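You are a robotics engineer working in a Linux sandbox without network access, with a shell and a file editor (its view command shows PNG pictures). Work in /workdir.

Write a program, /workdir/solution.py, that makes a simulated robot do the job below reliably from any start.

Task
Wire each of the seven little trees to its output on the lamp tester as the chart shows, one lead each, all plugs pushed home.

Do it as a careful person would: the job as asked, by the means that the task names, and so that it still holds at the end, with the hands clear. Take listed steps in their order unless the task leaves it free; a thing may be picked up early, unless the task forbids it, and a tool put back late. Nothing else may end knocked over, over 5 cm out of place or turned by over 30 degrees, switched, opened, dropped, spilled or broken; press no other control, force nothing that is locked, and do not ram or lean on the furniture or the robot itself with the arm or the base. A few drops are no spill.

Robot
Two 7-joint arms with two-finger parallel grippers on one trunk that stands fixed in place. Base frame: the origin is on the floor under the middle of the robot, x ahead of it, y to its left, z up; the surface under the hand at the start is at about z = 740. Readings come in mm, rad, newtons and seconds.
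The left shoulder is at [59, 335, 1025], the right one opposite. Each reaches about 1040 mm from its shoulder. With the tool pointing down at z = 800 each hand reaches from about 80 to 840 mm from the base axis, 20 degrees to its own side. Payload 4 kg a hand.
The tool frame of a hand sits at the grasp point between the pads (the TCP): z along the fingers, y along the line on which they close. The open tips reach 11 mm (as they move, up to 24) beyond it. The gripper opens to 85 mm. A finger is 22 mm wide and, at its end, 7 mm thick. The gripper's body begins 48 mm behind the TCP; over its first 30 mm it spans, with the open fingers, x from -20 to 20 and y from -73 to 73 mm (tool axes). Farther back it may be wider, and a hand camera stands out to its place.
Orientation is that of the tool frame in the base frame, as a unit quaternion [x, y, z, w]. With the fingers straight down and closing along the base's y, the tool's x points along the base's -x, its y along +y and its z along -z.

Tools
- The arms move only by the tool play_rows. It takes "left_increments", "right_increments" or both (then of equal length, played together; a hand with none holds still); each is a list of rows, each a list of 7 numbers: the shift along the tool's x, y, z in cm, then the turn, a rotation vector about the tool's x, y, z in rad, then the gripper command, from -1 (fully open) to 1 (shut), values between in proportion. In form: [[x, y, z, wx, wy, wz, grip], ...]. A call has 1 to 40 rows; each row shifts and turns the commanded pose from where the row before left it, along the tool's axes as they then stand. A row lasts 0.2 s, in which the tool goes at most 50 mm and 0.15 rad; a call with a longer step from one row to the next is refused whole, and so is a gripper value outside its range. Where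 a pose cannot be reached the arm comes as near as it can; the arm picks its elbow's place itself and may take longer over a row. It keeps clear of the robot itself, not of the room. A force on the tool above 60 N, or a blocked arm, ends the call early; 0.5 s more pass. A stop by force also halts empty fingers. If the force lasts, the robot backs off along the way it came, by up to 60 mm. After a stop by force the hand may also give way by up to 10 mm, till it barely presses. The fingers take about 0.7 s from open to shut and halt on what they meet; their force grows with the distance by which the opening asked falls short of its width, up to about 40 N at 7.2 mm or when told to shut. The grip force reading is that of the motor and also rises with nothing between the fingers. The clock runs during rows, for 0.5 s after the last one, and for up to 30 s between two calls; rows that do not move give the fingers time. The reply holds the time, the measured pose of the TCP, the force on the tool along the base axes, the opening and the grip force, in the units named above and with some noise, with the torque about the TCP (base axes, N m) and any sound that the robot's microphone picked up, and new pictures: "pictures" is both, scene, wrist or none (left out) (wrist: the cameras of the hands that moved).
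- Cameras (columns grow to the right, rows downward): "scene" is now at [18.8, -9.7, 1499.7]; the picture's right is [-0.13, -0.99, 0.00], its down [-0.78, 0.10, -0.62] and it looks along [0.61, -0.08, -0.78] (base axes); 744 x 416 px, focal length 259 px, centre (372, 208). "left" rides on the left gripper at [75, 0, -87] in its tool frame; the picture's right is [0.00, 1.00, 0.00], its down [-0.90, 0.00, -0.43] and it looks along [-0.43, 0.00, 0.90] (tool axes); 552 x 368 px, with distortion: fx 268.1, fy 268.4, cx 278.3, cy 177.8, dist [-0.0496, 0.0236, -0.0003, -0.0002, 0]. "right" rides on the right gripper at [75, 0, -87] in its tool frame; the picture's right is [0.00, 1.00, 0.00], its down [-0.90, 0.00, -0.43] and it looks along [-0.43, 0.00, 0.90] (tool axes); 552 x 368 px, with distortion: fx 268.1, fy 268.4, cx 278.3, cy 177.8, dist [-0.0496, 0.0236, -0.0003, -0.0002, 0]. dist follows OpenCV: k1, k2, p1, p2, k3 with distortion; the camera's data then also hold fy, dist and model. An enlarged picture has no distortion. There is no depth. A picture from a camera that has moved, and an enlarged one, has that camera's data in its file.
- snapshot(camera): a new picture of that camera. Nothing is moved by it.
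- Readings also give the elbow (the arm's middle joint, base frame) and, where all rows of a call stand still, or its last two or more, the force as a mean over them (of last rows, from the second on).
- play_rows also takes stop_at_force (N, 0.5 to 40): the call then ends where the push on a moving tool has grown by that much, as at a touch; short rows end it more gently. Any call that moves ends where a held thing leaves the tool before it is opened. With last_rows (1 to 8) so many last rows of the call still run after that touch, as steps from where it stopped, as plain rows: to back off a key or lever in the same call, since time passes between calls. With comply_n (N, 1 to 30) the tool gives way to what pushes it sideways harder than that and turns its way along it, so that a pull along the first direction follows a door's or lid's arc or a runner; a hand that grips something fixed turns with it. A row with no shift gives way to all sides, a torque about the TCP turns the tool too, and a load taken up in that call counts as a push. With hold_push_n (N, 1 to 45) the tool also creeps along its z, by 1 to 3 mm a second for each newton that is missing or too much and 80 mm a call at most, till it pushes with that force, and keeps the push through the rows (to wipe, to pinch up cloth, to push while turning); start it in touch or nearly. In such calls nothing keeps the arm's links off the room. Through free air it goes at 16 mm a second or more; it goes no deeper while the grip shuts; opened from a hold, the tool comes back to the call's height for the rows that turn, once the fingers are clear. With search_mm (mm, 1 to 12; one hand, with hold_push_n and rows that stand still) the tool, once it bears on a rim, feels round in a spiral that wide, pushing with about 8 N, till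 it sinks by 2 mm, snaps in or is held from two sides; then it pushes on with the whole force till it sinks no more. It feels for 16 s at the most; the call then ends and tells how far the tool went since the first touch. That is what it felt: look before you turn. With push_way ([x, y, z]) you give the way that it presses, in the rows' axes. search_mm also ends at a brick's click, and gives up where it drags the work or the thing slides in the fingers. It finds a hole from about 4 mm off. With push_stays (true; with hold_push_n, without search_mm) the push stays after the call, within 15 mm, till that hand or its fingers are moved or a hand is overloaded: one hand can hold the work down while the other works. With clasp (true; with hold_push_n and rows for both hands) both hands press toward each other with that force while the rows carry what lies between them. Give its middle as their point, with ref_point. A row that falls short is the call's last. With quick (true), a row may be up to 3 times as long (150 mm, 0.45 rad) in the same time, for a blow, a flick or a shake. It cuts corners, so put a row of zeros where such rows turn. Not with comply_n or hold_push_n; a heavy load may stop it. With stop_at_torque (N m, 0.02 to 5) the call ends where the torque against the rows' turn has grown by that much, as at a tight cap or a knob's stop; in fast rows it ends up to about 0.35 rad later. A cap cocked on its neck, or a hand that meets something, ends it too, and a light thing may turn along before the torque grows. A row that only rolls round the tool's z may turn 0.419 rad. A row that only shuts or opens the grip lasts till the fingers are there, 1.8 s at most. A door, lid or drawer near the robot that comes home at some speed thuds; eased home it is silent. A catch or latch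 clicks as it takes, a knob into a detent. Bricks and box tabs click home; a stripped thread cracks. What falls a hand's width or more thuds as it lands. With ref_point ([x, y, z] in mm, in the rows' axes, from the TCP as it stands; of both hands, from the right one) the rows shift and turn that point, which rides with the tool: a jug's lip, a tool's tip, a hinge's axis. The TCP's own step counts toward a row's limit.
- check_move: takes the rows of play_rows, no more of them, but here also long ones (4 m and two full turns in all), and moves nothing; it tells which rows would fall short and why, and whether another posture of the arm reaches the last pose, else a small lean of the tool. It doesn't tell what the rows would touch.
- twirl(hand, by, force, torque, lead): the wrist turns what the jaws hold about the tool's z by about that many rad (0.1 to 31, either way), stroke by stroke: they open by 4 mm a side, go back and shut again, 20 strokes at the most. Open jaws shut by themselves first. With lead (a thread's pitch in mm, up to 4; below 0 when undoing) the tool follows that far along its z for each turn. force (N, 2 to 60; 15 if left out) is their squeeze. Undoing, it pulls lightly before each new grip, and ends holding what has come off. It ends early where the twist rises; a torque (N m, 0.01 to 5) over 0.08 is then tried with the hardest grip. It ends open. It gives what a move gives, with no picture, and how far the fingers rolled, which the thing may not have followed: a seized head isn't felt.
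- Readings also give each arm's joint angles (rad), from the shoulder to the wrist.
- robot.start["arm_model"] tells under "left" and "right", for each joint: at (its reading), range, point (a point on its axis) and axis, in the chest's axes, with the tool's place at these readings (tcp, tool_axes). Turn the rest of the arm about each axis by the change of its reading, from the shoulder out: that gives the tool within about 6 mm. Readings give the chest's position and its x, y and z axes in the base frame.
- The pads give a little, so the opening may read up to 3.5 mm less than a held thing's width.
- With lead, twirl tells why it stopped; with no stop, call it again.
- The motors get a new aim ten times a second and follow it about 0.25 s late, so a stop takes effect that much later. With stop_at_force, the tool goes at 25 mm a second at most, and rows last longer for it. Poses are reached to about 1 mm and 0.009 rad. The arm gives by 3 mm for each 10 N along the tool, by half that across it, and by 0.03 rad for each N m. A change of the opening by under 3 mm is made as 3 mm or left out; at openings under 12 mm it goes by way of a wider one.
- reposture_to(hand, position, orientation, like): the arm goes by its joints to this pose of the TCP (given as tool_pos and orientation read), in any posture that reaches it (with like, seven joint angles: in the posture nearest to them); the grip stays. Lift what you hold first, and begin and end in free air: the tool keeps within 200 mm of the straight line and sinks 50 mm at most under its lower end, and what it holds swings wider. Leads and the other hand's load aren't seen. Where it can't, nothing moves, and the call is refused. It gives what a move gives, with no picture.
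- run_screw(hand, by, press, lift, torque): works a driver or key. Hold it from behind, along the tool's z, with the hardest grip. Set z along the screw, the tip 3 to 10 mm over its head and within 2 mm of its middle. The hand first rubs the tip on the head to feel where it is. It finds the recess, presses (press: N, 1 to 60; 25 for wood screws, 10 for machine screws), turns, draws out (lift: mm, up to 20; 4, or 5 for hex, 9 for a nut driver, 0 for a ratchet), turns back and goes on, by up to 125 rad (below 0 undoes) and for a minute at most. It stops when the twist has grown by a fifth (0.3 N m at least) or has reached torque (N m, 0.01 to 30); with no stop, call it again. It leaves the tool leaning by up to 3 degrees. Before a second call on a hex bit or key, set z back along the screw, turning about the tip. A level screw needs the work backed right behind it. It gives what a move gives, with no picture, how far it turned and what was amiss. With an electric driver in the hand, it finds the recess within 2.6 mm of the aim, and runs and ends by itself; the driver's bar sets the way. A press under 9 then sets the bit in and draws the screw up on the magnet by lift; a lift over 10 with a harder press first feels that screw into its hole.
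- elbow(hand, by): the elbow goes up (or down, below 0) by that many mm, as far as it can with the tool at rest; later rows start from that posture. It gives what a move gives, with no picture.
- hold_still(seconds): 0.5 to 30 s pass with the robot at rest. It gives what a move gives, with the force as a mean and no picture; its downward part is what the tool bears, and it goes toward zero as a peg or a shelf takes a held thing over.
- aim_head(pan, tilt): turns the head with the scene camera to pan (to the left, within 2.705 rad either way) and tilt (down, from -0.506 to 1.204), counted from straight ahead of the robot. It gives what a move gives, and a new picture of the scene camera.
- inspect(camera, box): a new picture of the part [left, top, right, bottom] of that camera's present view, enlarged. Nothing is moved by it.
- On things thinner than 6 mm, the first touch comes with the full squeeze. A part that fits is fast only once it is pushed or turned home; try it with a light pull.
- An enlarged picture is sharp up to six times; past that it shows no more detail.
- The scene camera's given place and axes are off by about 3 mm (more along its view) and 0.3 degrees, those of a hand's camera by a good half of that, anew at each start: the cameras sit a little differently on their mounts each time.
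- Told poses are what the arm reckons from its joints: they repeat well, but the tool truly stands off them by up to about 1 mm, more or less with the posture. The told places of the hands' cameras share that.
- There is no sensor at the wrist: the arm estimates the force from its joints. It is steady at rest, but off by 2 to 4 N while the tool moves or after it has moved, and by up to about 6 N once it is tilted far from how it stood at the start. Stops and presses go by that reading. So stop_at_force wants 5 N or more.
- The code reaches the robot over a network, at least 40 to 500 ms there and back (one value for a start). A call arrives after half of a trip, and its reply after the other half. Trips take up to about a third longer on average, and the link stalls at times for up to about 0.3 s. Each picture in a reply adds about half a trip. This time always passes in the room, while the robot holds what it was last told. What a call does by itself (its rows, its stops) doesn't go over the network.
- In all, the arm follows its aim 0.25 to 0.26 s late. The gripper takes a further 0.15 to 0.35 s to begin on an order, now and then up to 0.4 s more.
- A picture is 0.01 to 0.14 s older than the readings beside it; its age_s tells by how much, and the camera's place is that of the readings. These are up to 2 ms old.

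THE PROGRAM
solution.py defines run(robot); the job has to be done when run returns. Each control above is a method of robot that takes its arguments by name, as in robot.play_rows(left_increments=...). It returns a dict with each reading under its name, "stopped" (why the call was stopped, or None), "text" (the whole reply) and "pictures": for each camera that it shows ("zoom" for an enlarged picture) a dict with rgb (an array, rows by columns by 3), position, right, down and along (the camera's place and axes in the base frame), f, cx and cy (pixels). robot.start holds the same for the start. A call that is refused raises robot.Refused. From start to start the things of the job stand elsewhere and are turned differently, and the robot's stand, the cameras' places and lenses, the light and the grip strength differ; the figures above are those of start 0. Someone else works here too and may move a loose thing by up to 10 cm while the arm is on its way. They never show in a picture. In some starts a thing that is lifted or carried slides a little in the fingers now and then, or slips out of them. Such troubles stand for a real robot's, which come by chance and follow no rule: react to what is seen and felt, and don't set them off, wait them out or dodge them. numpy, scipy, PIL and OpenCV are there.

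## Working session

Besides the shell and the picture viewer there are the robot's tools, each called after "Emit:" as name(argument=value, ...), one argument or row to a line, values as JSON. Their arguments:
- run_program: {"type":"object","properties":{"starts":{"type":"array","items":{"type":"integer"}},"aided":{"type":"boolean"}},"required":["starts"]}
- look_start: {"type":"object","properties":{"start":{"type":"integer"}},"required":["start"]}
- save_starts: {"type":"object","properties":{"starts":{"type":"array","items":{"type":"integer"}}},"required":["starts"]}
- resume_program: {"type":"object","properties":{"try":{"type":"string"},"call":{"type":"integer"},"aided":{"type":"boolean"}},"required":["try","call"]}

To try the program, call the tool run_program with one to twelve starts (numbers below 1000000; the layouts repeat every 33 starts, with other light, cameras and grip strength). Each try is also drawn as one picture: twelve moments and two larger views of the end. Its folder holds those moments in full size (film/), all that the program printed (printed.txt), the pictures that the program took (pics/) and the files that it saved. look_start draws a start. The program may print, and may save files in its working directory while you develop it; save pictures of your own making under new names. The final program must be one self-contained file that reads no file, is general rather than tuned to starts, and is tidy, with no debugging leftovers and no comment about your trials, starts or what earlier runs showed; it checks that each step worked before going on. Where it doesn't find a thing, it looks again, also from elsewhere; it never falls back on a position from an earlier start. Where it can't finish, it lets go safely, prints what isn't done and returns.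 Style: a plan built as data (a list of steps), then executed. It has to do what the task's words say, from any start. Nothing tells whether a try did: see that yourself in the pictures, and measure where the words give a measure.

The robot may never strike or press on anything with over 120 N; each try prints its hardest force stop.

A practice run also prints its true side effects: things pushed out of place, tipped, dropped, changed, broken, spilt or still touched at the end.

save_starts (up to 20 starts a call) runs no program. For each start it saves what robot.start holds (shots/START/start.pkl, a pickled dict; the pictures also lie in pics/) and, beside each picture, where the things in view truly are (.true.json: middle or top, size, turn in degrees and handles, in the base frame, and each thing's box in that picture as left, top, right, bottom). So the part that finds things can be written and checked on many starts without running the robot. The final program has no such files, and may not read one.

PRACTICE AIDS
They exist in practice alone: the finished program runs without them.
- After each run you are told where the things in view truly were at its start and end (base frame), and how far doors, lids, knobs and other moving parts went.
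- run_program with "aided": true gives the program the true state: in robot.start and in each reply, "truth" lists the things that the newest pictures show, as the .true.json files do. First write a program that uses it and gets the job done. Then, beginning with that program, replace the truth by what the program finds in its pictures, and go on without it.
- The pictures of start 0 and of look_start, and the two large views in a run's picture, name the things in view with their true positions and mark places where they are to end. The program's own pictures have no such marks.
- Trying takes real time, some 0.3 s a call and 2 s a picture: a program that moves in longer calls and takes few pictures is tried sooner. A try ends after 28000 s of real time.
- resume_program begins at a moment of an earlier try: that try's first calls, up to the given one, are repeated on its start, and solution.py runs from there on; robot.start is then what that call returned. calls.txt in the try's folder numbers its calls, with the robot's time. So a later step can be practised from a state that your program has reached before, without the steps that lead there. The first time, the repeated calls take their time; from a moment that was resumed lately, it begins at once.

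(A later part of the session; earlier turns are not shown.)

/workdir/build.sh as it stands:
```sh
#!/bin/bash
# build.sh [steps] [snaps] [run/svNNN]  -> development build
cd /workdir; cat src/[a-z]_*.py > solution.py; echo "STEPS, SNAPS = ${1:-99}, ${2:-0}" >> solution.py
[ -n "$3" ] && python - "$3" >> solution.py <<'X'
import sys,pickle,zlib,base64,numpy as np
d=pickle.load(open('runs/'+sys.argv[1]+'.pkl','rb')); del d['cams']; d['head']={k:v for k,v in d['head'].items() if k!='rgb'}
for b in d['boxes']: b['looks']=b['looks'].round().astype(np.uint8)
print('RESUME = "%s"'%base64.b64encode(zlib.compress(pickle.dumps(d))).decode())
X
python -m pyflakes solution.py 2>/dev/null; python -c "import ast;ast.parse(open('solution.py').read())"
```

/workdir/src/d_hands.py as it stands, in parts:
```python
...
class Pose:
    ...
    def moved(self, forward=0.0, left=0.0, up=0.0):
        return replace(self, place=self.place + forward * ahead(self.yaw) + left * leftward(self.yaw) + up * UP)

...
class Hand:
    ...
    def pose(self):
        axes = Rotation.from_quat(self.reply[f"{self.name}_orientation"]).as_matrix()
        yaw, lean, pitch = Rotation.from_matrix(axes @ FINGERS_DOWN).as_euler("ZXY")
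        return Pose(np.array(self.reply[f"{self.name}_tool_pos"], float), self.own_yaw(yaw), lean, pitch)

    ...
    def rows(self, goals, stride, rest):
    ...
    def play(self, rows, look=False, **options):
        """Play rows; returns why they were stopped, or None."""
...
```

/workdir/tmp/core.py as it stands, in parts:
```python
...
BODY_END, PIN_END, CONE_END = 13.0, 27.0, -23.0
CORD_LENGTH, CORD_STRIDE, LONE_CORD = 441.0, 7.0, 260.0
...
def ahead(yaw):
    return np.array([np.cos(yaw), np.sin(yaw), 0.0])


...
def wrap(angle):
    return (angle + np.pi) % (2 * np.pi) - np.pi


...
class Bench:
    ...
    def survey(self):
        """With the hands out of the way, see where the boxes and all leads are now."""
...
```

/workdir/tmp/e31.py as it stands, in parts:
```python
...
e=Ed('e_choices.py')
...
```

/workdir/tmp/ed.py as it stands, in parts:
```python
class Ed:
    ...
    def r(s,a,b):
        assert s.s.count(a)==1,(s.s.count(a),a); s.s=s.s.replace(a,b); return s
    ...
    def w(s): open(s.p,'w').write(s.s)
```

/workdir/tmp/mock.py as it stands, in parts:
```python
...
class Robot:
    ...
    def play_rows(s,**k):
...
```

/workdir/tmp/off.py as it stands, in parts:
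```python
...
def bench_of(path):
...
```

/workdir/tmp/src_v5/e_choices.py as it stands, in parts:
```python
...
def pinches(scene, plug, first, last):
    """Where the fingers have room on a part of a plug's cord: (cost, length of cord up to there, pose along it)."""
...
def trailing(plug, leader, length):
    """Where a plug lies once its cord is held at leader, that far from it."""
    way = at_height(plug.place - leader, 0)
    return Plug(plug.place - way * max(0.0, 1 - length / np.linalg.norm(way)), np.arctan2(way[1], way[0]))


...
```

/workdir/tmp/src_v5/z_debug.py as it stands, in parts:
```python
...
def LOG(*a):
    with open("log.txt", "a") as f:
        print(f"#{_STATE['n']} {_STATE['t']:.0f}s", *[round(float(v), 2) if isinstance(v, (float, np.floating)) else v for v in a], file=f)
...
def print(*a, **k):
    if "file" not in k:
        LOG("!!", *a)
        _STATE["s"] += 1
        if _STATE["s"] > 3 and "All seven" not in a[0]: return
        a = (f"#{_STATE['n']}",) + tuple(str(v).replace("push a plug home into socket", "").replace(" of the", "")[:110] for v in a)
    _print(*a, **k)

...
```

View /workdir/tmp/m.png

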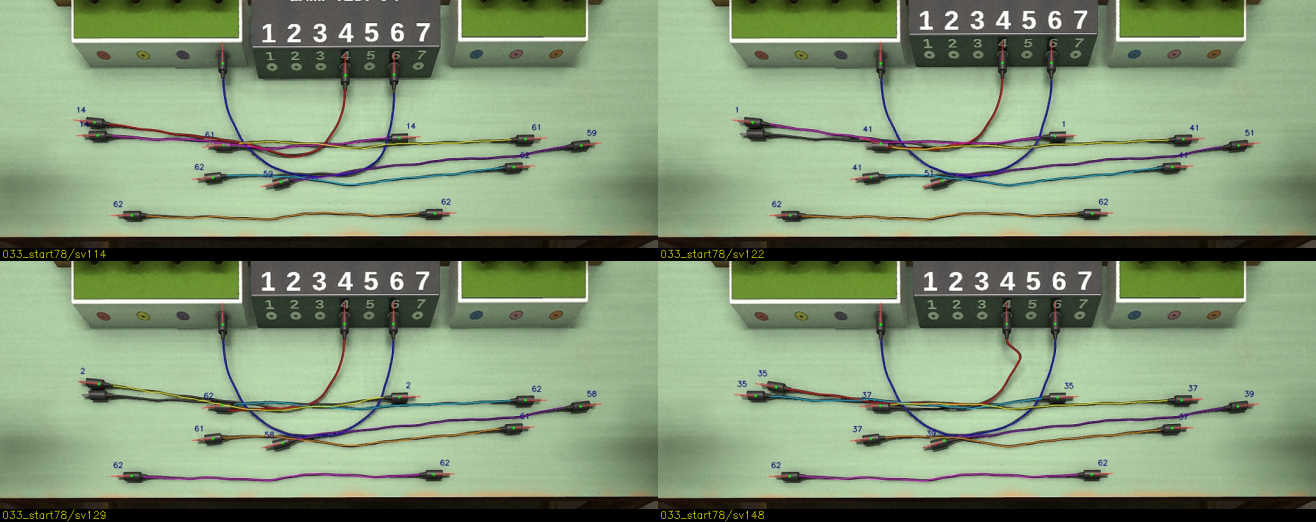

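```bash
cd /workdir/tmp; python - <<'X'
from ed import Ed
Ed('d_hands.py').r('''    def park(self):''','''    def back_off(self):
        """Draw back until the hand has stopped pushing."""
        for _ in range(5):
            self.play(self.rows([self.pose.moved(-12)], 6, rest=0))
            if ahead(self.pose.yaw) @ self.reply[f"{self.name}_force"] > -7:
                break

    def park(self):''').w()
Ed('f_job.py').r('''            hand.play(hand.rows([hand.pose.moved(-12)], 6, rest=0))
''','''            hand.back_off()
''').w()
Ed('e_choices.py').r('''    for cost, length, start in pinches(scene, plug, 28, 250):
''','''    for cost, length, start in pinches(scene, plug, 28, 250):
        tether = len(plug.cord) * CORD_STRIDE - length if plug.begun else np.inf
''').r('''                drawn = trailing(drawn, end.place, length - CONE_END)
''','''                if np.linalg.norm((end.place - plug.cord[-1])[:2]) > tether:
                    break
                drawn = trailing(drawn, end.place, length - CONE_END)
''').w()
Ed('c_leads.py').r('''        return np.linalg.norm(self.place - other.place) < distance and abs(wrap(self.yaw - other.yaw)) < 0.6
''','''        if self.socket:
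            return self.socket == other.socket
        return np.linalg.norm(self.place - other.place) < distance and abs(wrap(self.yaw - other.yaw)) < 0.6
''').w()
X
cat off.py t21.py; grep -h "press " ../runs/033*/log.txt | awk '{print $4}' | sort | uniq -c;  grep -h " push " ../runs/033*/log.txt | grep -v '!!' | awk '{print $4}' | sort | uniq -c
```

```text
import sys,pickle,glob,json,time,os
def load_src():
    src=''.join(open(f).read() for f in sorted(glob.glob('/workdir/src/[a-y]_*.py')))
    open('/workdir/tmp/core.py','w').write(src)
load_src()
sys.path.insert(0,'/workdir/tmp')
from core import *
import core
def pic(path):
    c=json.load(open(path[:-4]+'.json')); c['rgb']=cv2.imread(path)[:,:,::-1].copy(); return c
def save(im,name='m'): cv2.imwrite(f'/workdir/tmp/{name}.png',np.clip(im,0,255).astype(np.uint8)[:,:,::-1] if im.ndim==3 else np.clip(im,0,255).astype(np.uint8))
np.set_printoptions(precision=2,suppress=True,linewidth=170)
core.LOG=print; core.SNAP=lambda *a:None
class _R:
    start=pickle.load(open('/workdir/shots/0/start.pkl','rb'))
def bench_of(path):
    d=pickle.load(open(path if path[0]=='/' else '/workdir/runs/'+path,'rb')); b=Bench(_R); b.middle=d['middle']; b.head=d['head']
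    b.boxes=new_boxes()
    for bx,v in zip(b.boxes,d['boxes']): vars(bx).update(v)
    b.connections=sorted((tuple(Socket(b.boxes[i],k) for i,k in sorted(w)) for w in d["wired"]),key=b.turn_of)
    for h,(bias,cs) in zip(b.hands,d['hands']): h.park=lambda:None; h.camera_shift=cs
    b.cams=d['cams']; b.table_pictures=lambda:d['cams']
    return b
from off import *
ims=[]
for f in sys.argv[1:]:
    b=bench_of(f+'.pkl'); s=b.survey()
    im=cv2.imread('/workdir/runs/'+f+'.jpg')[:,:,::-1].copy()
    def pull(pulls):
        t=time.time(); p=best_pull(s,b.hands,pulls); print(f,p.hand.name,round(p.cost),[(q.place.round().tolist(),round(float(q.yaw),1)) for q in p.way],'%.1fs'%(time.time()-t))
        px=[tuple(int(v) for v in s.view.pixel(q.place[:2])[::-1]) for q in p.way]
        for a,c in zip(px,px[1:]): cv2.arrowedLine(im,a,c,(255,255,255),2)
    core.choose_grasp=core.plan_grasp=core.choose_lead=lambda *a:None
    b.pull=pull; core.LOG=lambda *a:None
    plan=make_plan(b); step=next(st for st in plan if not st.done and isinstance(st,Fill))
    try: step.work(b)
    except Mishap as m: print(f,m)
    ims.append(cv2.resize(im[20:,70:-70],None,fx=.7,fy=.7,interpolation=cv2.INTER_AREA))
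save(np.vstack([np.hstack(ims[i:i+2]) for i in range(0,len(ims),2)]))
      2 False
    166 True
      7 False
    161 True
```

```bash
cd /workdir/tmp; grep -h -E "pull|shift" ../runs/030_start{33014,660019}/log.txt | cut -c1-100 | head; python t21.py 033_start78/sv129 030_start1026/sv224 033_start68/sv077 033_start80/sv105 2>&1 | tail; ls ../runs/033_start80 | grep jpg | tr '\n' ' '
```

```text
#61 148s pull left ([567.0, 37.0, 765.0], np.float64(1.4)) ([514.0, -108.0, 926.0], np.float64(3.1))
#71 169s pull left ([587.0, 161.0, 765.0], np.float64(1.4)) ([514.0, -108.0, 964.0], np.float64(3.1)
#88 216s pull left ([524.0, 19.0, 765.0], np.float64(1.4)) ([514.0, -108.0, 926.0], np.float64(3.1))
#98 240s pull left ([523.0, 40.0, 765.0], np.float64(1.4)) ([514.0, -108.0, 941.0], np.float64(3.1))
#108 259s pull right ([532.0, 147.0, 765.0], np.float64(5.2)) ([514.0, -108.0, 964.0], np.float64(6.
#113 272s pull right ([537.0, 134.0, 765.0], np.float64(4.9)) ([514.0, -108.0, 964.0], np.float64(6.
#142 357s shift [550.  311.3 747. ] left [579.51 360.   765.  ]
#256 607s pull right ([651.0, -330.0, 765.0], np.float64(-1.3)) ([565.0, -89.0, 964.0], np.float64(3
#269 650s pull right ([531.0, -333.0, 765.0], np.float64(-1.4)) ([565.0, -89.0, 964.0], np.float64(3
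#282 693s pull right ([601.0, -368.0, 765.0], np.float64(-2.6)) ([565.0, -89.0, 964.0], np.float64(3
033_start78/sv129 right 106 [([454.0, 1.0, 765.0], -0.6), ([489.0, -71.0, 773.0], -1.1)] 0.0s
030_start1026/sv224 right 9 [([490.0, -361.0, 765.0], 4.9), ([481.0, -301.0, 773.0], 4.9)] 0.6s
033_start68/sv077 left 25 [([460.0, 103.0, 765.0], 1.3), ([484.0, 6.0, 773.0], 1.8)] 0.1s
Traceback (most recent call last):
  File "/workdir/tmp/t21.py", line 4, in <module>
    b=bench_of(f+'.pkl'); s=b.survey()
  File "/workdir/tmp/off.py", line 17, in bench_of
    d=pickle.load(open(path if path[0]=='/' else '/workdir/runs/'+path,'rb')); b=Bench(_R); b.middle=d['middle']; b.head=d['head']
                  ~~~~^^^^^^^^^^^^^^^^^^^^^^^^^^^^^^^^^^^^^^^^^^^^^^^^^^^^^^
FileNotFoundError: [Errno 2] No such file or directory: '/workdir/runs/033_start80/sv105.pkl'
sv008.jpg sv016.jpg sv023.jpg sv030.jpg sv037.jpg sv061.jpg sv082.jpg sv108.jpg sv129.jpg sv153.jpg sv174.jpg sv199.jpg sv220.jpg sv244.jpg sv265.jpg sv289.jpg sv310.jpg sv335.jpg sv356.jpg 
```

```bash
cd /workdir/tmp; ls ../shots | tr '\n' ' '; ls ../shots/4/pics; python - <<'X'
import json
d=json.load(open('/workdir/shots/4/pics/000_scene.true.json')); print(type(d), len(d)); 
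for t in (d if isinstance(d,list) else d.get('things',d)): print({k:v for k,v in t.items() if k!='box'})
X
```

```text
0 1 10 11 12 13 14 15 16 17 18 19 2 3 33 34 35 36 37 38 39 4 40 41 42 43 44 45 46 47 48 49 5 50 51 52 6 7 8 9 000_left.json
000_left.png
000_left.true.json
000_right.json
000_right.png
000_right.true.json
000_scene.json
000_scene.png
000_scene.true.json
<class 'dict'> 2
{'name': 'test lead', 'centre': [323.0, -1.0, 743.0], 'corners': [[324.0, 219.0, 747.0], [324.0, 219.0, 747.0], [306.0, -220.0, 747.0], [306.0, -220.0, 747.0]], 'top_z': 747.0}
{'name': 'lead plug', 'centre': [324.0, 242.0, 747.0], 'size': [14.0, 14.0, 50.0], 'yaw': -180.0, 'tilt': 90, 'foot_top_z': [739.0, 755.0]}
{'name': 'lead plug', 'centre': [300.0, -242.0, 747.0], 'size': [14.0, 14.0, 50.0], 'yaw': -15.0, 'tilt': 90, 'foot_top_z': [739.0, 755.0]}
{'name': 'test lead', 'centre': [342.0, -148.0, 742.0], 'corners': [[354.0, 72.0, 747.0], [354.0, 72.0, 747.0], [331.0, -369.0, 747.0], [331.0, -369.0, 747.0]], 'top_z': 747.0}
{'name': 'lead plug', 'centre': [355.0, 95.0, 747.0], 'size': [14.0, 14.0, 50.0], 'yaw': 176.0, 'tilt': 90, 'foot_top_z': [739.0, 755.0]}
{'name': 'lead plug', 'centre': [330.0, -392.0, 747.0], 'size': [14.0, 14.0, 50.0], 'yaw': -2.0, 'tilt': 90, 'foot_top_z': [739.0, 755.0]}
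{'name': 'test lead', 'centre': [381.0, 78.0, 743.0], 'corners': [[386.0, -143.0, 747.0], [374.0, 299.0, 747.0], [374.0, 299.0, 747.0], [386.0, -143.0, 747.0]], 'top_z': 747.0}
{'name': 'lead plug', 'centre': [373.0, 322.0, 747.0], 'size': [14.0, 14.0, 50.0], 'yaw': 2.0, 'tilt': 90, 'foot_top_z': [739.0, 755.0]}
{'name': 'lead plug', 'centre': [387.0, -166.0, 747.0], 'size': [14.0, 14.0, 50.0], 'yaw': -179.0, 'tilt': 90, 'foot_top_z': [739.0, 755.0]}
{'name': 'test lead', 'centre': [415.0, -145.0, 743.0], 'corners': [[422.0, 76.0, 747.0], [422.0, 76.0, 747.0], [407.0, -365.0, 747.0], [407.0, -365.0, 747.0]], 'top_z': 747.0}
{'name': 'lead plug', 'centre': [422.0, 99.0, 747.0], 'size': [14.0, 14.0, 50.0], 'yaw': -1.0, 'tilt': 90, 'foot_top_z': [739.0, 755.0]}
{'name': 'lead plug', 'centre': [406.0, -388.0, 747.0], 'size': [14.0, 14.0, 50.0], 'yaw': 178.0, 'tilt': 90, 'foot_top_z': [739.0, 755.0]}
{'name': 'test lead', 'centre': [440.0, 98.0, 742.0], 'corners': [[443.0, -123.0, 747.0], [439.0, 319.0, 747.0], [439.0, 319.0, 747.0], [443.0, -123.0, 747.0]], 'top_z': 747.0}
{'name': 'lead plug', 'centre': [439.0, 342.0, 747.0], 'size': [14.0, 14.0, 50.0], 'yaw': -180.0, 'tilt': 90, 'foot_top_z': [739.0, 755.0]}
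{'name': 'lead plug', 'centre': [444.0, -146.0, 747.0], 'size': [14.0, 14.0, 50.0], 'yaw': 1.0, 'tilt': 90, 'foot_top_z': [739.0, 755.0]}
{'name': 'test lead', 'centre': [460.0, -66.0, 743.0], 'corners': [[470.0, 154.0, 747.0], [470.0, 154.0, 747.0], [448.0, -287.0, 747.0], [448.0, -287.0, 747.0]], 'top_z': 747.0}
```

```bash
cd /workdir/tmp; cat > t22.py <<'X'
from off import *
import re
core.LOG=lambda *a:None
for d in sorted(glob.glob('/workdir/runs/03[03]*')):
    st=int(d.split('start')[1]); T=json.load(open(f'/workdir/shots/{st%33}/pics/000_scene.true.json'))['things']
    tp=np.array([t['centre'] for t in T if t['name']=='lead plug'])
    L=open(d+'/log.txt').read().splitlines()
    n=int(next(l for l in L if ' first ' in l or ' shift ' in l).split()[0][1:])
    b=bench_of(d+'/sv%03d.pkl'%n); s=b.survey()
    pl=np.array([p.place for p in s.plugs]); e=np.linalg.norm(tp[:,None]-pl,axis=2).min(1)
    sv=[[float(v) for v in re.findall(r'-?\d+\.?\d*',l.split('survey')[1])][1:10] for l in L if ' survey ' in l]
    sv=np.array(sv).reshape(-1,3,3); dd=sv[-1]-sv[0]
    print(st,len(pl),'plug err max %.0f'%e.max(),'box moves',np.hypot(dd[:,0],dd[:,1]).round(),dd[:,2].round())
X
python t22.py
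```

```text
1026 14 plug err max 6 box moves [ 2. 13. 30.] [ 0.  4. 10.]
173 14 plug err max 11 box moves [1. 9. 1.] [0. 3. 0.]
237 14 plug err max 4 box moves [18. 12. 12.] [ 0. -2.  4.]
33014 14 plug err max 5 box moves [ 2.  1. 14.] [ 0.  0. -5.]
3304 14 plug err max 5 box moves [ 1.  9. 26.] [ 0. -2.  6.]
332 14 plug err max 11 box moves [ 1.  9. 10.] [ 0.  1. -4.]
413 14 plug err max 7 box moves [4. 1. 1.] [0. 0. 1.]
660019 14 plug err max 5 box moves [1. 7. 5.] [ 0.  2. -2.]
675 14 plug err max 9 box moves [ 3.  1. 27.] [ 1.  0. 10.]
99 14 plug err max 4 box moves [ 3.  1. 32.] [0. 0. 8.]
99016 14 plug err max 9 box moves [ 1. 11. 30.] [ 0. -1. 10.]
9912 14 plug err max 6 box moves [ 1. 12.  9.] [ 0. -3. -3.]
68 14 plug err max 5 box moves [ 6.  8. 10.] [ 0.  1. -4.]
69 14 plug err max 6 box moves [ 1. 13. 30.] [ 0.  4. 10.]
70 14 plug err max 6 box moves [ 1. 10. 25.] [ 0. -2.  6.]
72 14 plug err max 4 box moves [18. 17. 12.] [ 1. -2.  5.]
74 14 plug err max 3 box moves [1. 8. 1.] [ 0.  3. -0.]
78 14 plug err max 4 box moves [ 2. 12.  9.] [ 0. -3. -3.]
79 14 plug err max 13 box moves [ 9.  1. 16.] [-4.  0.  2.]
80 14 plug err max 5 box moves [ 3.  5. 14.] [ 0.  0. -5.]
81 14 plug err max 5 box moves [ 3.  1. 28.] [ 1.  0. 10.]
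82 14 plug err max 4 box moves [ 1. 12. 31.] [ 0. -1. 10.]
83 14 plug err max 4 box moves [1. 1. 1.] [0. 0. 0.]
85 14 plug err max 4 box moves [1. 7. 7.] [ 0.  2. -2.]
```

```bash
cd /workdir/tmp; python - <<'X'
from ed import Ed
Ed('z_debug.py').r('''            r = getattr(s.robot, name)(**k)
''','''            r = s.faulty(k) if name == "play_rows" and FAULTS else getattr(s.robot, name)(**k)
''').r('''    def __getattr__(s, name):
''','''        s.rng = np.random.default_rng(int(np.asarray(robot.start["pictures"]["scene"]["rgb"], np.int64).sum()))
        s.left_calls, s.last = int(s.rng.integers(1, 56)), robot.start
    def faulty(s, k):
        h = "left" if "left_increments" in k else "right"; rows = k[h + "_increments"]
        if 12.3 < s.last[h + "_grip_width"] < 15 and rows[0][6] == 1 and np.linalg.norm(np.array(rows)[:, :3], axis=1).sum() > 4.5:
            s.left_calls -= 1
            if s.left_calls == 0:
                n = int(s.rng.integers(1, len(rows)))
                r = s.robot.play_rows(**{h + "_increments": (rows[:n] + [[0.0] * 6 + [0.4]] * 4 + [[0.0] * 6 + [1.0]] * 2)[:40]}, pictures="none")
                LOG("FAULT", h, r[h + "_tool_pos"], r[h + "_grip_width"])
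                s.last = {**r, "stopped": "injected test drop"}
                return s.last
        s.last = s.robot.play_rows(**k)
        return s.last
    def __getattr__(s, name):
''').r('RESUME = None','RESUME, FAULTS = None, False').w()
Ed('../tmp/sum.py').r("'shift','pinch'):","'shift','pinch','FAULT'):").w()
X
cd ..; ./build.sh; echo "FAULTS = True" >> solution.py; cd tmp; timeout 500 python mock.py 0 2>&1 | tail -3
```

```text
Not done: push a plug home into socket 7 of the tester
Not done: push a plug home into socket 2 of the short trough
sim s 3592.0
```

```bash
cd /workdir; cp tmp/src_v5/z_debug.py src/z_debug.py; sed -i "s/,'FAULT')/)/" tmp/sum.py; ./build.sh; grep -c -i fault solution.py; grep -n -i "fault" solution.py | cut -c1-120; diff -rq src tmp/src_v5; tail -3 solution.py; cd tmp; timeout 500 python mock.py 0 2>&1 | tail -2; ls ../runs | tail -3
```

```text
7
179:    filled: set = field(default_factory=set)
180:    snapped: set = field(default_factory=set)
364:    return max(rows, key=lambda row: min(len(blob[1]) for blob in row), default=None)
987:    return min(options, key=lambda grasp: grasp.cost, default=None)
1071:        gap = min((np.linalg.norm(body - loop, axis=2).min() for loop in loops[:turn]), default=np.inf)
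1583:        step = min((step for step in plan if not step.done), key=lambda step: step.tries // TRIES, default=None)
1664:    LOG("survey", len(scene.plugs), *[(b.place[:2].round(1).tolist(), round(float(np.degrees(b.yaw)), 1)) for b in 
Files src/c_leads.py and tmp/src_v5/c_leads.py differ
Files src/d_hands.py and tmp/src_v5/d_hands.py differ
Files src/e_choices.py and tmp/src_v5/e_choices.py differ
Files src/f_job.py and tmp/src_v5/f_job.py differ
    for h, (_, cs) in zip(self.hands, d["hands"]): h.camera_shift, h.opening = cs, OPEN
Bench.find_things = _find2
STEPS, SNAPS = 99, 0
Not done: push a plug home into socket 2 of the short trough
sim s 3592.0
033_start82
033_start83
033_start85
```

Emit:
run_program(
  starts=[132,133,137,139,141,142,143,150,144,138,136,151],
)

```text
start 132: the program ran to its end; ended at 1141 s after 477 calls; force stops 0; side effects: none; picture: runs/034_start132/film.png
truly, at the start (base frame, mm): test lead middle [465.0, 17.0, 743.0]; lead plug middle [457.0, 260.0, 747.0], turned -179.0 degrees; lead plug middle [475.0, -227.0, 747.0], turned 3.0 degrees; test lead middle [510.0, -167.0, 742.0]; lead plug middle [493.0, 77.0, 747.0], turned -176.0 degrees; lead plug middle [528.0, -410.0, 747.0], turned 5.0 degrees; test lead middle [525.0, -10.0, 743.0]; lead plug middle [512.0, 233.0, 747.0], turned 3.0 degrees; lead plug middle [535.0, -254.0, 747.0], turned -177.0 degrees; test lead middle [584.0, -106.0, 743.0]; lead plug middle [574.0, 138.0, 747.0], turned 2.0 degrees; lead plug middle [588.0, -350.0, 747.0], turned -179.0 degrees; test lead middle [566.0, 6.0, 742.0]; lead plug middle [561.0, 249.0, 747.0], turned -178.0 degrees; lead plug middle [552.0, -238.0, 747.0], turned -9.0 degrees; test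 lead middle [625.0, -162.0, 743.0]
truly, at the end (base frame, mm): test lead middle [561.0, -268.0, 752.0]; lead plug middle [685.0, -342.0, 769.0], turned 88.0 degrees; lead plug middle [687.0, -189.0, 770.0], turned 91.0 degrees; test lead middle [579.0, -259.0, 752.0]; lead plug middle [687.0, -403.0, 770.0], turned 86.0 degrees; lead plug middle [687.0, -113.0, 770.0], turned -92.0 degrees; test lead middle [585.0, -29.0, 750.0]; lead plug middle [687.0, -151.0, 770.0], turned -89.0 degrees; lead plug middle [687.0, 124.0, 770.0], turned -91.0 degrees; test lead middle [571.0, -155.0, 751.0]; lead plug middle [687.0, -279.0, 770.0], turned 88.0 degrees; lead plug middle [687.0, -37.0, 770.0], turned 94.0 degrees; test lead middle [590.0, 79.0, 751.0]; lead plug middle [687.0, -75.0, 770.0], turned -89.0 degrees; lead plug middle [687.0, 248.0, 770.0], turned -91.0 degrees; test lead middle [563.0, 112.0, 751.0]
#353  2 short trough: the plug has not snapped home
#365  2 short trough: the plug has not snapped home
#377  2 short trough: the plug has not snapped home
#477 All seven trees are wired.

start 133: the program ran to its end; ended at 873 s after 350 calls; force stops 0; side effects: none; picture: runs/034_start133/film.png
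truly, at the start (base frame, mm): test lead middle [414.0, 51.0, 743.0]; lead plug middle [414.0, 295.0, 747.0], turned 180.0 degrees; lead plug middle [415.0, -193.0, 747.0], turned 1.0 degrees; test lead middle [470.0, -10.0, 742.0]; lead plug middle [450.0, 233.0, 747.0], turned -176.0 degrees; lead plug middle [492.0, -253.0, 747.0], turned 5.0 degrees; test lead middle [469.0, 124.0, 743.0]; lead plug middle [446.0, 367.0, 747.0], turned 6.0 degrees; lead plug middle [491.0, -119.0, 747.0], turned -175.0 degrees; test lead middle [514.0, -75.0, 743.0]; lead plug middle [523.0, 169.0, 747.0], turned -2.0 degrees; lead plug middle [504.0, -319.0, 747.0], turned 177.0 degrees; test lead middle [542.0, 108.0, 742.0]; lead plug middle [544.0, 352.0, 747.0], turned 179.0 degrees; lead plug middle [542.0, -136.0, 747.0], turned 0.0 degrees; test lead middle [568.0, -91.0, 743.0]
truly, at the end (base frame, mm): test lead middle [511.0, -215.0, 752.0]; lead plug middle [637.0, -291.0, 770.0], turned 87.0 degrees; lead plug middle [637.0, -142.0, 770.0], turned 92.0 degrees; test lead middle [520.0, -114.0, 751.0]; lead plug middle [637.0, -230.0, 770.0], turned 89.0 degrees; lead plug middle [637.0, 10.0, 770.0], turned 91.0 degrees; test lead middle [514.0, 149.0, 751.0]; lead plug middle [637.0, 86.0, 770.0], turned 89.0 degrees; lead plug middle [637.0, 236.0, 770.0], turned 93.0 degrees; test lead middle [530.0, 34.0, 749.0]; lead plug middle [637.0, -104.0, 770.0], turned -89.0 degrees; lead plug middle [637.0, 174.0, 770.0], turned -91.0 degrees; test lead middle [540.0, 133.0, 751.0]; lead plug middle [637.0, -28.0, 770.0], turned 89.0 degrees; lead plug middle [637.0, 298.0, 770.0], turned 91.0 degrees; test lead middle [529.0, -209.0, 752.0]
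#350 All seven trees are wired.

start 137: the program ran to its end; ended at 931 s after 432 calls; force stops 0; side effects: lamp lead a on the floor; lamp lead b on the floor; picture: runs/034_start137/film.png
truly, at the start (base frame, mm): test lead middle [480.0, 162.0, 744.0]; lead plug middle [475.0, 404.0, 747.0], turned -179.0 degrees; lead plug middle [550.0, -60.0, 747.0], turned 42.0 degrees; test lead middle [498.0, -125.0, 743.0]; lead plug middle [491.0, 119.0, 747.0], turned -180.0 degrees; lead plug middle [506.0, -368.0, 747.0], turned 1.0 degrees; test lead middle [489.0, -14.0, 743.0]; lead plug middle [507.0, 229.0, 747.0], turned -2.0 degrees; lead plug middle [468.0, -257.0, 747.0], turned 175.0 degrees; test lead middle [563.0, -42.0, 743.0]; lead plug middle [555.0, 202.0, 747.0], turned 2.0 degrees; lead plug middle [569.0, -286.0, 747.0], turned -179.0 degrees; test lead middle [590.0, 134.0, 742.0]; lead plug middle [586.0, 378.0, 747.0], turned -179.0 degrees; lead plug middle [597.0, -109.0, 747.0], turned 2.0 degrees; test lead middle [618.0, -157.0, 743.0]
truly, at the end (base frame, mm): test lead middle [580.0, -212.0, 752.0]; lead plug middle [687.0, -360.0, 770.0], turned -44.0 degrees; lead plug middle [687.0, -67.0, 770.0], turned -92.0 degrees; test lead middle [562.0, 160.0, 751.0]; lead plug middle [687.0, 85.0, 770.0], turned -83.0 degrees; lead plug middle [687.0, 236.0, 770.0], turned 93.0 degrees; test lead middle [581.0, 29.0, 750.0]; lead plug middle [687.0, -105.0, 770.0], turned -89.0 degrees; lead plug middle [687.0, 174.0, 770.0], turned -90.0 degrees; test lead middle [590.0, 133.0, 751.0]; lead plug middle [687.0, -29.0, 770.0], turned 53.0 degrees; lead plug middle [687.0, 298.0, 770.0], turned 94.0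 degrees; test lead middle [572.0, -116.0, 751.0]; lead plug middle [687.0, -236.0, 770.0], turned -87.0 degrees; lead plug middle [687.0, 9.0, 770.0], turned -91.0 degrees; test lead middle [587.0, 202.0, 751.0]
#311  7 tester: no unused lead is to be seen
#314  7 tester: no unused lead is to be seen
#317  7 tester: no unused lead is to be seen

start 139: the program ran to its end; ended at 965 s after 383 calls; force stops 0; side effects: none; picture: runs/034_start139/film.png
truly, at the start (base frame, mm): test lead middle [499.0, 170.0, 743.0]; lead plug middle [556.0, 405.0, 747.0], turned -18.0 degrees; lead plug middle [428.0, -60.0, 747.0], turned 176.0 degrees; test lead middle [439.0, -104.0, 742.0]; lead plug middle [450.0, 140.0, 747.0], turned 175.0 degrees; lead plug middle [432.0, -348.0, 747.0], turned -2.0 degrees; test lead middle [508.0, 27.0, 743.0]; lead plug middle [508.0, 268.0, 747.0], turned 2.0 degrees; lead plug middle [483.0, -215.0, 747.0], turned 178.0 degrees; test lead middle [543.0, -79.0, 743.0]; lead plug middle [582.0, 160.0, 747.0], turned -3.0 degrees; lead plug middle [452.0, -301.0, 747.0], turned 146.0 degrees; test lead middle [532.0, -5.0, 762.0]; lead plug middle [458.0, 210.0, 747.0], turned -172.0 degrees; lead plug middle [694.0, -85.0, 817.0], turned 110.0 degrees; test lead middle [546.0, -188.0, 743.0]
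truly, at the end (base frame, mm): test lead middle [513.0, 108.0, 751.0]; lead plug middle [637.0, 36.0, 770.0], turned 85.0 degrees; lead plug middle [637.0, 187.0, 770.0], turned 93.0 degrees; test lead middle [511.0, -267.0, 752.0]; lead plug middle [637.0, -340.0, 770.0], turned 83.0 degrees; lead plug middle [637.0, -192.0, 770.0], turned -94.0 degrees; test lead middle [542.0, 78.0, 750.0]; lead plug middle [637.0, -78.0, 770.0], turned 88.0 degrees; test lead middle [530.0, -253.0, 752.0]; lead plug middle [637.0, -403.0, 770.0], turned 88.0 degrees; lead plug middle [637.0, -116.0, 770.0], turned -90.0 degrees; test lead middle [527.0, -23.0, 750.0]; lead plug middle [637.0, -154.0, 770.0], turned 90.0 degrees; test lead middle [522.0, -165.0, 752.0]; lead plug middle [637.0, -279.0, 770.0], turned -90.0 degrees; lead plug middle [637.0, -40.0, 770.0], turned -90.0 degrees
#383 All seven trees are wired.

start 141: the program ran to its end; ended at 927 s after 366 calls; force stops 0; side effects: none; picture: runs/034_start141/film.png
truly, at the start (base frame, mm): test lead middle [432.0, 42.0, 743.0]; lead plug middle [440.0, 286.0, 747.0], turned 178.0 degrees; lead plug middle [427.0, -202.0, 747.0], turned -1.0 degrees; test lead middle [436.0, -148.0, 743.0]; lead plug middle [443.0, 96.0, 747.0], turned -179.0 degrees; lead plug middle [430.0, -392.0, 747.0], turned -1.0 degrees; test lead middle [551.0, -30.0, 743.0]; lead plug middle [559.0, 214.0, 747.0], turned -2.0 degrees; lead plug middle [541.0, -274.0, 747.0], turned 177.0 degrees; test lead middle [508.0, -113.0, 743.0]; lead plug middle [510.0, 131.0, 747.0], turned 0.0 degrees; lead plug middle [504.0, -357.0, 747.0], turned 179.0 degrees; test lead middle [535.0, 83.0, 742.0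]; lead plug middle [540.0, 327.0, 747.0], turned 178.0 degrees; lead plug middle [532.0, -161.0, 747.0], turned 0.0 degrees; test lead middle [585.0, -179.0, 743.0]
truly, at the end (base frame, mm): test lead middle [513.0, 127.0, 752.0]; lead plug middle [637.0, 36.0, 770.0], turned 90.0 degrees; lead plug middle [637.0, 186.0, 770.0], turned 91.0 degrees; test lead middle [511.0, -266.0, 752.0]; lead plug middle [637.0, -342.0, 770.0], turned 87.0 degrees; lead plug middle [637.0, -192.0, 770.0], turned 94.0 degrees; test lead middle [521.0, -158.0, 751.0]; lead plug middle [637.0, -280.0, 770.0], turned -82.0 degrees; lead plug middle [637.0, -40.0, 770.0], turned -91.0 degrees; test lead middle [530.0, -20.0, 749.0]; lead plug middle [637.0, -154.0, 770.0], turned -89.0 degrees; lead plug middle [637.0, 124.0, 770.0], turned -91.0 degrees; test lead middle [535.0, 152.0, 752.0]; lead plug middle [637.0, -2.0, 770.0], turned 89.0 degrees; lead plug middle [637.0, 310.0, 770.0], turned 92.0 degrees; test lead middle [529.0, -262.0, 751.0]
#366 All seven trees are wired.

start 142: the program ran to its end; ended at 997 s after 378 calls; force stops 0; side effects: none; picture: runs/034_start142/film.png
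truly, at the start (base frame, mm): test lead middle [459.0, 101.0, 743.0]; lead plug middle [446.0, 344.0, 747.0], turned 3.0 degrees; lead plug middle [466.0, -143.0, 747.0], turned -177.0 degrees; test lead middle [526.0, -163.0, 743.0]; lead plug middle [493.0, 79.0, 747.0], turned 14.0 degrees; lead plug middle [547.0, -406.0, 747.0], turned -176.0 degrees; test lead middle [514.0, 101.0, 743.0]; lead plug middle [507.0, 345.0, 747.0], turned 3.0 degrees; lead plug middle [486.0, -139.0, 747.0], turned 162.0 degrees; test lead middle [606.0, -23.0, 743.0]; lead plug middle [575.0, 218.0, 747.0], turned -180.0 degrees; lead plug middle [647.0, -262.0, 747.0], turned 8.0 degrees; test lead middle [592.0, 112.0, 743.0]; lead plug middle [591.0, 355.0, 747.0], turned 2.0 degrees; lead plug middle [562.0, -129.0, 747.0], turned 169.0 degrees; test lead middle [623.0, -98.0, 743.0]
truly, at the end (base frame, mm): test lead middle [561.0, -214.0, 752.0]; lead plug middle [687.0, -287.0, 770.0], turned -87.0 degrees; lead plug middle [687.0, -141.0, 770.0], turned -90.0 degrees; test lead middle [570.0, -110.0, 751.0]; lead plug middle [687.0, -225.0, 770.0], turned 86.0 degrees; lead plug middle [687.0, 11.0, 770.0], turned -91.0 degrees; test lead middle [562.0, 164.0, 752.0]; lead plug middle [687.0, 87.0, 770.0], turned 89.0 degrees; lead plug middle [687.0, 237.0, 770.0], turned 92.0 degrees; test lead middle [579.0, 32.0, 749.0]; lead plug middle [687.0, -102.0, 770.0], turned -89.0 degrees; lead plug middle [687.0, 175.0, 770.0], turned -92.0 degrees; test lead middle [585.0, 202.0, 752.0]; lead plug middle [687.0, 361.0, 770.0], turned 91.0 degrees; test lead middle [578.0, -207.0, 752.0]; lead plug middle [687.0, -349.0, 770.0], turned 87.0 degrees
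#378 All seven trees are wired.

start 143: the program ran to its end; ended at 943 s after 359 calls; force stops 0; side effects: none; picture: runs/034_start143/film.png
truly, at the start (base frame, mm): test lead middle [427.0, 55.0, 743.0]; lead plug middle [436.0, 299.0, 747.0], turned 177.0 degrees; lead plug middle [420.0, -189.0, 747.0], turned -1.0 degrees; test lead middle [445.0, -118.0, 742.0]; lead plug middle [440.0, 126.0, 747.0], turned -179.0 degrees; lead plug middle [452.0, -362.0, 747.0], turned 2.0 degrees; test lead middle [489.0, 21.0, 743.0]; lead plug middle [497.0, 265.0, 747.0], turned -2.0 degrees; lead plug middle [479.0, -222.0, 747.0], turned 177.0 degrees; test lead middle [561.0, -82.0, 744.0]; lead plug middle [581.0, 147.0, 747.0], turned -160.0 degrees; lead plug middle [509.0, -311.0, 747.0], turned 8.0 degrees; test lead middle [538.0, -4.0, 744.0]; lead plug middle [565.0, 238.0, 747.0], turned 175.0 degrees; lead plug middle [514.0, -246.0, 747.0], turned -22.0 degrees; test lead middle [528.0, -121.0, 743.0]
truly, at the end (base frame, mm): test lead middle [514.0, 102.0, 753.0]; lead plug middle [637.0, 34.0, 770.0], turned 90.0 degrees; lead plug middle [637.0, 186.0, 770.0], turned 91.0 degrees; test lead middle [526.0, -258.0, 751.0]; lead plug middle [637.0, -394.0, 770.0], turned 87.0 degrees; lead plug middle [637.0, -117.0, 770.0], turned -92.0 degrees; test lead middle [541.0, 81.0, 751.0]; lead plug middle [637.0, -79.0, 770.0], turned -89.0 degrees; lead plug middle [637.0, 248.0, 770.0], turned 92.0 degrees; test lead middle [537.0, 152.0, 755.0]; lead plug middle [637.0, -3.0, 770.0], turned -90.0 degrees; lead plug middle [637.0, 310.0, 770.0], turned -90.0 degrees; test lead middle [522.0, -155.0, 753.0];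 lead plug middle [637.0, -270.0, 770.0], turned -91.0 degrees; lead plug middle [637.0, -41.0, 770.0], turned 88.0 degrees; test lead middle [543.0, -22.0, 759.0]
#359 All seven trees are wired.

start 150: the program ran to its end; ended at 898 s after 366 calls; force stops 0; side effects: none; picture: runs/034_start150/film.png
truly, at the start (base frame, mm): test lead middle [477.0, 200.0, 742.0]; lead plug middle [529.0, 438.0, 747.0], turned 167.0 degrees; lead plug middle [425.0, -37.0, 747.0], turned -7.0 degrees; test lead middle [449.0, -87.0, 743.0]; lead plug middle [447.0, 157.0, 747.0], turned 176.0 degrees; lead plug middle [454.0, -330.0, 747.0], turned 1.0 degrees; test lead middle [494.0, -15.0, 743.0]; lead plug middle [520.0, 222.0, 747.0], turned 10.0 degrees; lead plug middle [477.0, -254.0, 747.0], turned -171.0 degrees; test lead middle [480.0, -138.0, 743.0]; lead plug middle [485.0, 102.0, 747.0], turned -13.0 degrees; lead plug middle [494.0, -379.0, 747.0], turned 175.0 degrees; test lead middle [606.0, 54.0, 743.0]; lead plug middle [560.0, 287.0, 747.0], turned 177.0 degrees; lead plug middle [605.0, -179.0, 747.0], turned -19.0 degrees; test lead middle [558.0, -71.0, 743.0]
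truly, at the end (base frame, mm): test lead middle [533.0, 198.0, 752.0]; lead plug middle [637.0, 48.0, 770.0], turned -87.0 degrees; lead plug middle [637.0, 354.0, 770.0], turned 93.0 degrees; test lead middle [511.0, -216.0, 752.0]; lead plug middle [637.0, -289.0, 770.0], turned 83.0 degrees; lead plug middle [637.0, -142.0, 770.0], turned -93.0 degrees; test lead middle [528.0, 27.0, 750.0]; lead plug middle [637.0, -104.0, 770.0], turned -89.0 degrees; lead plug middle [637.0, 168.0, 770.0], turned -92.0 degrees; test lead middle [529.0, -204.0, 752.0]; lead plug middle [637.0, -351.0, 770.0], turned -88.0 degrees; lead plug middle [637.0, -66.0, 770.0], turned -91.0 degrees; test lead middle [539.0, 126.0, 751.0]; lead plug middle [637.0, -28.0, 770.0], turned 87.0 degrees; lead plug middle [637.0, 292.0, 770.0], turned 92.0 degrees; test lead middle [521.0, -115.0, 751.0]
#366 All seven trees are wired.

start 144: the program ran to its end; ended at 903 s after 367 calls; force stops 0; side effects: none; picture: runs/034_start144/film.png
truly, at the start (base frame, mm): test lead middle [307.0, 73.0, 743.0]; lead plug middle [307.0, 317.0, 747.0], turned 180.0 degrees; lead plug middle [309.0, -171.0, 747.0], turned 1.0 degrees; test lead middle [386.0, -165.0, 743.0]; lead plug middle [353.0, 76.0, 747.0], turned -180.0 degrees; lead plug middle [418.0, -406.0, 747.0], turned 7.0 degrees; test lead middle [393.0, 22.0, 743.0]; lead plug middle [395.0, 266.0, 747.0], turned 0.0 degrees; lead plug middle [388.0, -222.0, 747.0], turned -174.0 degrees; test lead middle [370.0, -56.0, 743.0]; lead plug middle [364.0, 186.0, 747.0], turned 8.0 degrees; lead plug middle [381.0, -298.0, 747.0], turned -179.0 degrees; test lead middle [434.0, 128.0, 742.0];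 lead plug middle [436.0, 372.0, 747.0], turned 179.0 degrees; lead plug middle [431.0, -116.0, 747.0], turned -1.0 degrees; test lead middle [423.0, -73.0, 743.0]
truly, at the end (base frame, mm): test lead middle [412.0, -227.0, 752.0]; lead plug middle [537.0, -292.0, 770.0], turned 89.0 degrees; lead plug middle [537.0, -144.0, 770.0], turned 90.0 degrees; test lead middle [428.0, -210.0, 751.0]; lead plug middle [537.0, -354.0, 770.0], turned 88.0 degrees; lead plug middle [537.0, -68.0, 770.0], turned 92.0 degrees; test lead middle [437.0, 128.0, 751.0]; lead plug middle [537.0, -30.0, 770.0], turned -88.0 degrees; lead plug middle [537.0, 289.0, 770.0], turned 91.0 degrees; test lead middle [413.0, 168.0, 751.0]; lead plug middle [537.0, 84.0, 770.0], turned -90.0 degrees; lead plug middle [537.0, 227.0, 770.0], turned -99.0 degrees; test lead middle [434.0, 192.0, 751.0]; lead plug middle [537.0, 46.0, 770.0], turned 88.0 degrees; lead plug middle [537.0, 351.0, 770.0], turned 93.0 degrees; test lead middle [422.0, -105.0, 751.0]
#367 All seven trees are wired.

start 138: the program ran to its end; ended at 1052 s after 405 calls; force stops 0; side effects: none; picture: runs/034_start138/film.png
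truly, at the start (base frame, mm): test lead middle [367.0, 57.0, 743.0]; lead plug middle [355.0, 300.0, 747.0], turned -178.0 degrees; lead plug middle [380.0, -187.0, 747.0], turned 3.0 degrees; test lead middle [404.0, -32.0, 742.0]; lead plug middle [391.0, 212.0, 747.0], turned -177.0 degrees; lead plug middle [418.0, -275.0, 747.0], turned 4.0 degrees; test lead middle [427.0, 112.0, 743.0]; lead plug middle [413.0, 355.0, 747.0], turned 4.0 degrees; lead plug middle [438.0, -132.0, 747.0], turned -178.0 degrees; test lead middle [478.0, -44.0, 743.0]; lead plug middle [473.0, 199.0, 747.0], turned -1.0 degrees; lead plug middle [484.0, -286.0, 747.0], turned -174.0 degrees; test lead middle [488.0, 61.0, 743.0]; lead plug middle [483.0, 305.0, 747.0], turned 1.0 degrees; lead plug middle [490.0, -183.0, 747.0], turned -176.0 degrees; test lead middle [502.0, -109.0, 743.0]
truly, at the end (base frame, mm): test lead middle [462.0, -223.0, 751.0]; lead plug middle [587.0, -300.0, 770.0], turned 86.0 degrees; lead plug middle [587.0, -142.0, 770.0], turned -128.0 degrees; test lead middle [481.0, -213.0, 751.0]; lead plug middle [587.0, -361.0, 770.0], turned 86.0 degrees; lead plug middle [587.0, -66.0, 770.0], turned -91.0 degrees; test lead middle [472.0, -119.0, 750.0]; lead plug middle [587.0, -237.0, 770.0], turned 89.0 degrees; lead plug middle [587.0, 10.0, 770.0], turned 91.0 degrees; test lead middle [484.0, 51.0, 749.0]; lead plug middle [587.0, -103.0, 770.0], turned -89.0 degrees; lead plug middle [587.0, 181.0, 770.0], turned -91.0 degrees; test lead middle [492.0, 135.0, 752.0]; lead plug middle [587.0, -27.0, 770.0], turned 84.0 degrees; lead plug middle [587.0, 305.0, 770.0], turned 93.0 degrees; test lead middle [465.0, 160.0, 752.0]
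#405 All seven trees are wired.

start 136: the program ran to its end; ended at 941 s after 364 calls; force stops 0; side effects: none; picture: runs/034_start136/film.png
truly, at the start (base frame, mm): test lead middle [323.0, -1.0, 743.0]; lead plug middle [324.0, 242.0, 747.0], turned -180.0 degrees; lead plug middle [300.0, -242.0, 747.0], turned -15.0 degrees; test lead middle [342.0, -148.0, 742.0]; lead plug middle [355.0, 95.0, 747.0], turned 176.0 degrees; lead plug middle [330.0, -392.0, 747.0], turned -2.0 degrees; test lead middle [381.0, 78.0, 743.0]; lead plug middle [373.0, 322.0, 747.0], turned 2.0 degrees; lead plug middle [387.0, -166.0, 747.0], turned -179.0 degrees; test lead middle [415.0, -145.0, 743.0]; lead plug middle [422.0, 99.0, 747.0], turned -1.0 degrees; lead plug middle [406.0, -388.0, 747.0], turned 178.0 degrees; test lead middle [440.0, 98.0, 742.0]; lead plug middle [439.0, 342.0, 747.0], turned -180.0 degrees; lead plug middle [444.0, -146.0, 747.0], turned 1.0 degrees; test lead middle [460.0, -66.0, 743.0]
truly, at the end (base frame, mm): test lead middle [412.0, -224.0, 751.0]; lead plug middle [537.0, -302.0, 770.0], turned 85.0 degrees; lead plug middle [537.0, -142.0, 770.0], turned -93.0 degrees; test lead middle [413.0, 173.0, 751.0]; lead plug middle [537.0, 86.0, 770.0], turned 90.0 degrees; lead plug middle [537.0, 247.0, 770.0], turned 91.0 degrees; test lead middle [430.0, 39.0, 749.0]; lead plug middle [537.0, -104.0, 770.0], turned -79.0 degrees; lead plug middle [537.0, 185.0, 770.0], turned 93.0 degrees; test lead middle [423.0, -115.0, 750.0]; lead plug middle [537.0, -240.0, 770.0], turned 26.0 degrees; lead plug middle [537.0, 10.0, 770.0], turned -91.0 degrees; test lead middle [447.0, 130.0, 752.0];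 lead plug middle [537.0, -28.0, 770.0], turned 89.0 degrees; lead plug middle [537.0, 309.0, 770.0], turned 93.0 degrees; test lead middle [432.0, -212.0, 752.0]
#364 All seven trees are wired.

start 151: the program ran to its end; ended at 899 s after 365 calls; force stops 0; side effects: none; picture: runs/034_start151/film.png
truly, at the start (base frame, mm): test lead middle [523.0, -99.0, 743.0]; lead plug middle [503.0, 145.0, 747.0], turned -176.0 degrees; lead plug middle [544.0, -342.0, 747.0], turned 5.0 degrees; test lead middle [509.0, -240.0, 742.0]; lead plug middle [502.0, 4.0, 747.0], turned -179.0 degrees; lead plug middle [519.0, -483.0, 747.0], turned 3.0 degrees; test lead middle [579.0, -107.0, 743.0]; lead plug middle [563.0, 136.0, 747.0], turned 4.0 degrees; lead plug middle [592.0, -351.0, 747.0], turned -177.0 degrees; test lead middle [557.0, -207.0, 743.0]; lead plug middle [551.0, 37.0, 747.0], turned 2.0 degrees; lead plug middle [561.0, -451.0, 747.0], turned -179.0 degrees; test lead middle [590.0, 42.0, 742.0]; lead plug middle [584.0, 286.0, 747.0], turned -179.0 degrees; lead plug middle [597.0, -201.0, 747.0], turned 2.0 degrees; test lead middle [640.0, -189.0, 743.0]
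truly, at the end (base frame, mm): test lead middle [564.0, 56.0, 752.0]; lead plug middle [687.0, -15.0, 770.0], turned -89.0 degrees; lead plug middle [687.0, 143.0, 770.0], turned -92.0 degrees; test lead middle [561.0, -318.0, 752.0]; lead plug middle [687.0, -384.0, 770.0], turned -86.0 degrees; lead plug middle [687.0, -242.0, 770.0], turned -91.0 degrees; test lead middle [582.0, -64.0, 750.0]; lead plug middle [687.0, -204.0, 770.0], turned -90.0 degrees; lead plug middle [687.0, 81.0, 770.0], turned -91.0 degrees; test lead middle [570.0, -208.0, 751.0]; lead plug middle [687.0, -322.0, 770.0], turned -88.0 degrees; lead plug middle [687.0, -90.0, 770.0], turned -91.0 degrees; test lead middle [595.0, 33.0, 752.0]; lead plug middle [687.0, -128.0, 770.0], turned -89.0 degrees; lead plug middle [687.0, 205.0, 770.0], turned -91.0 degrees; test lead middle [577.0, -305.0, 752.0]
#365 All seven trees are wired.
```

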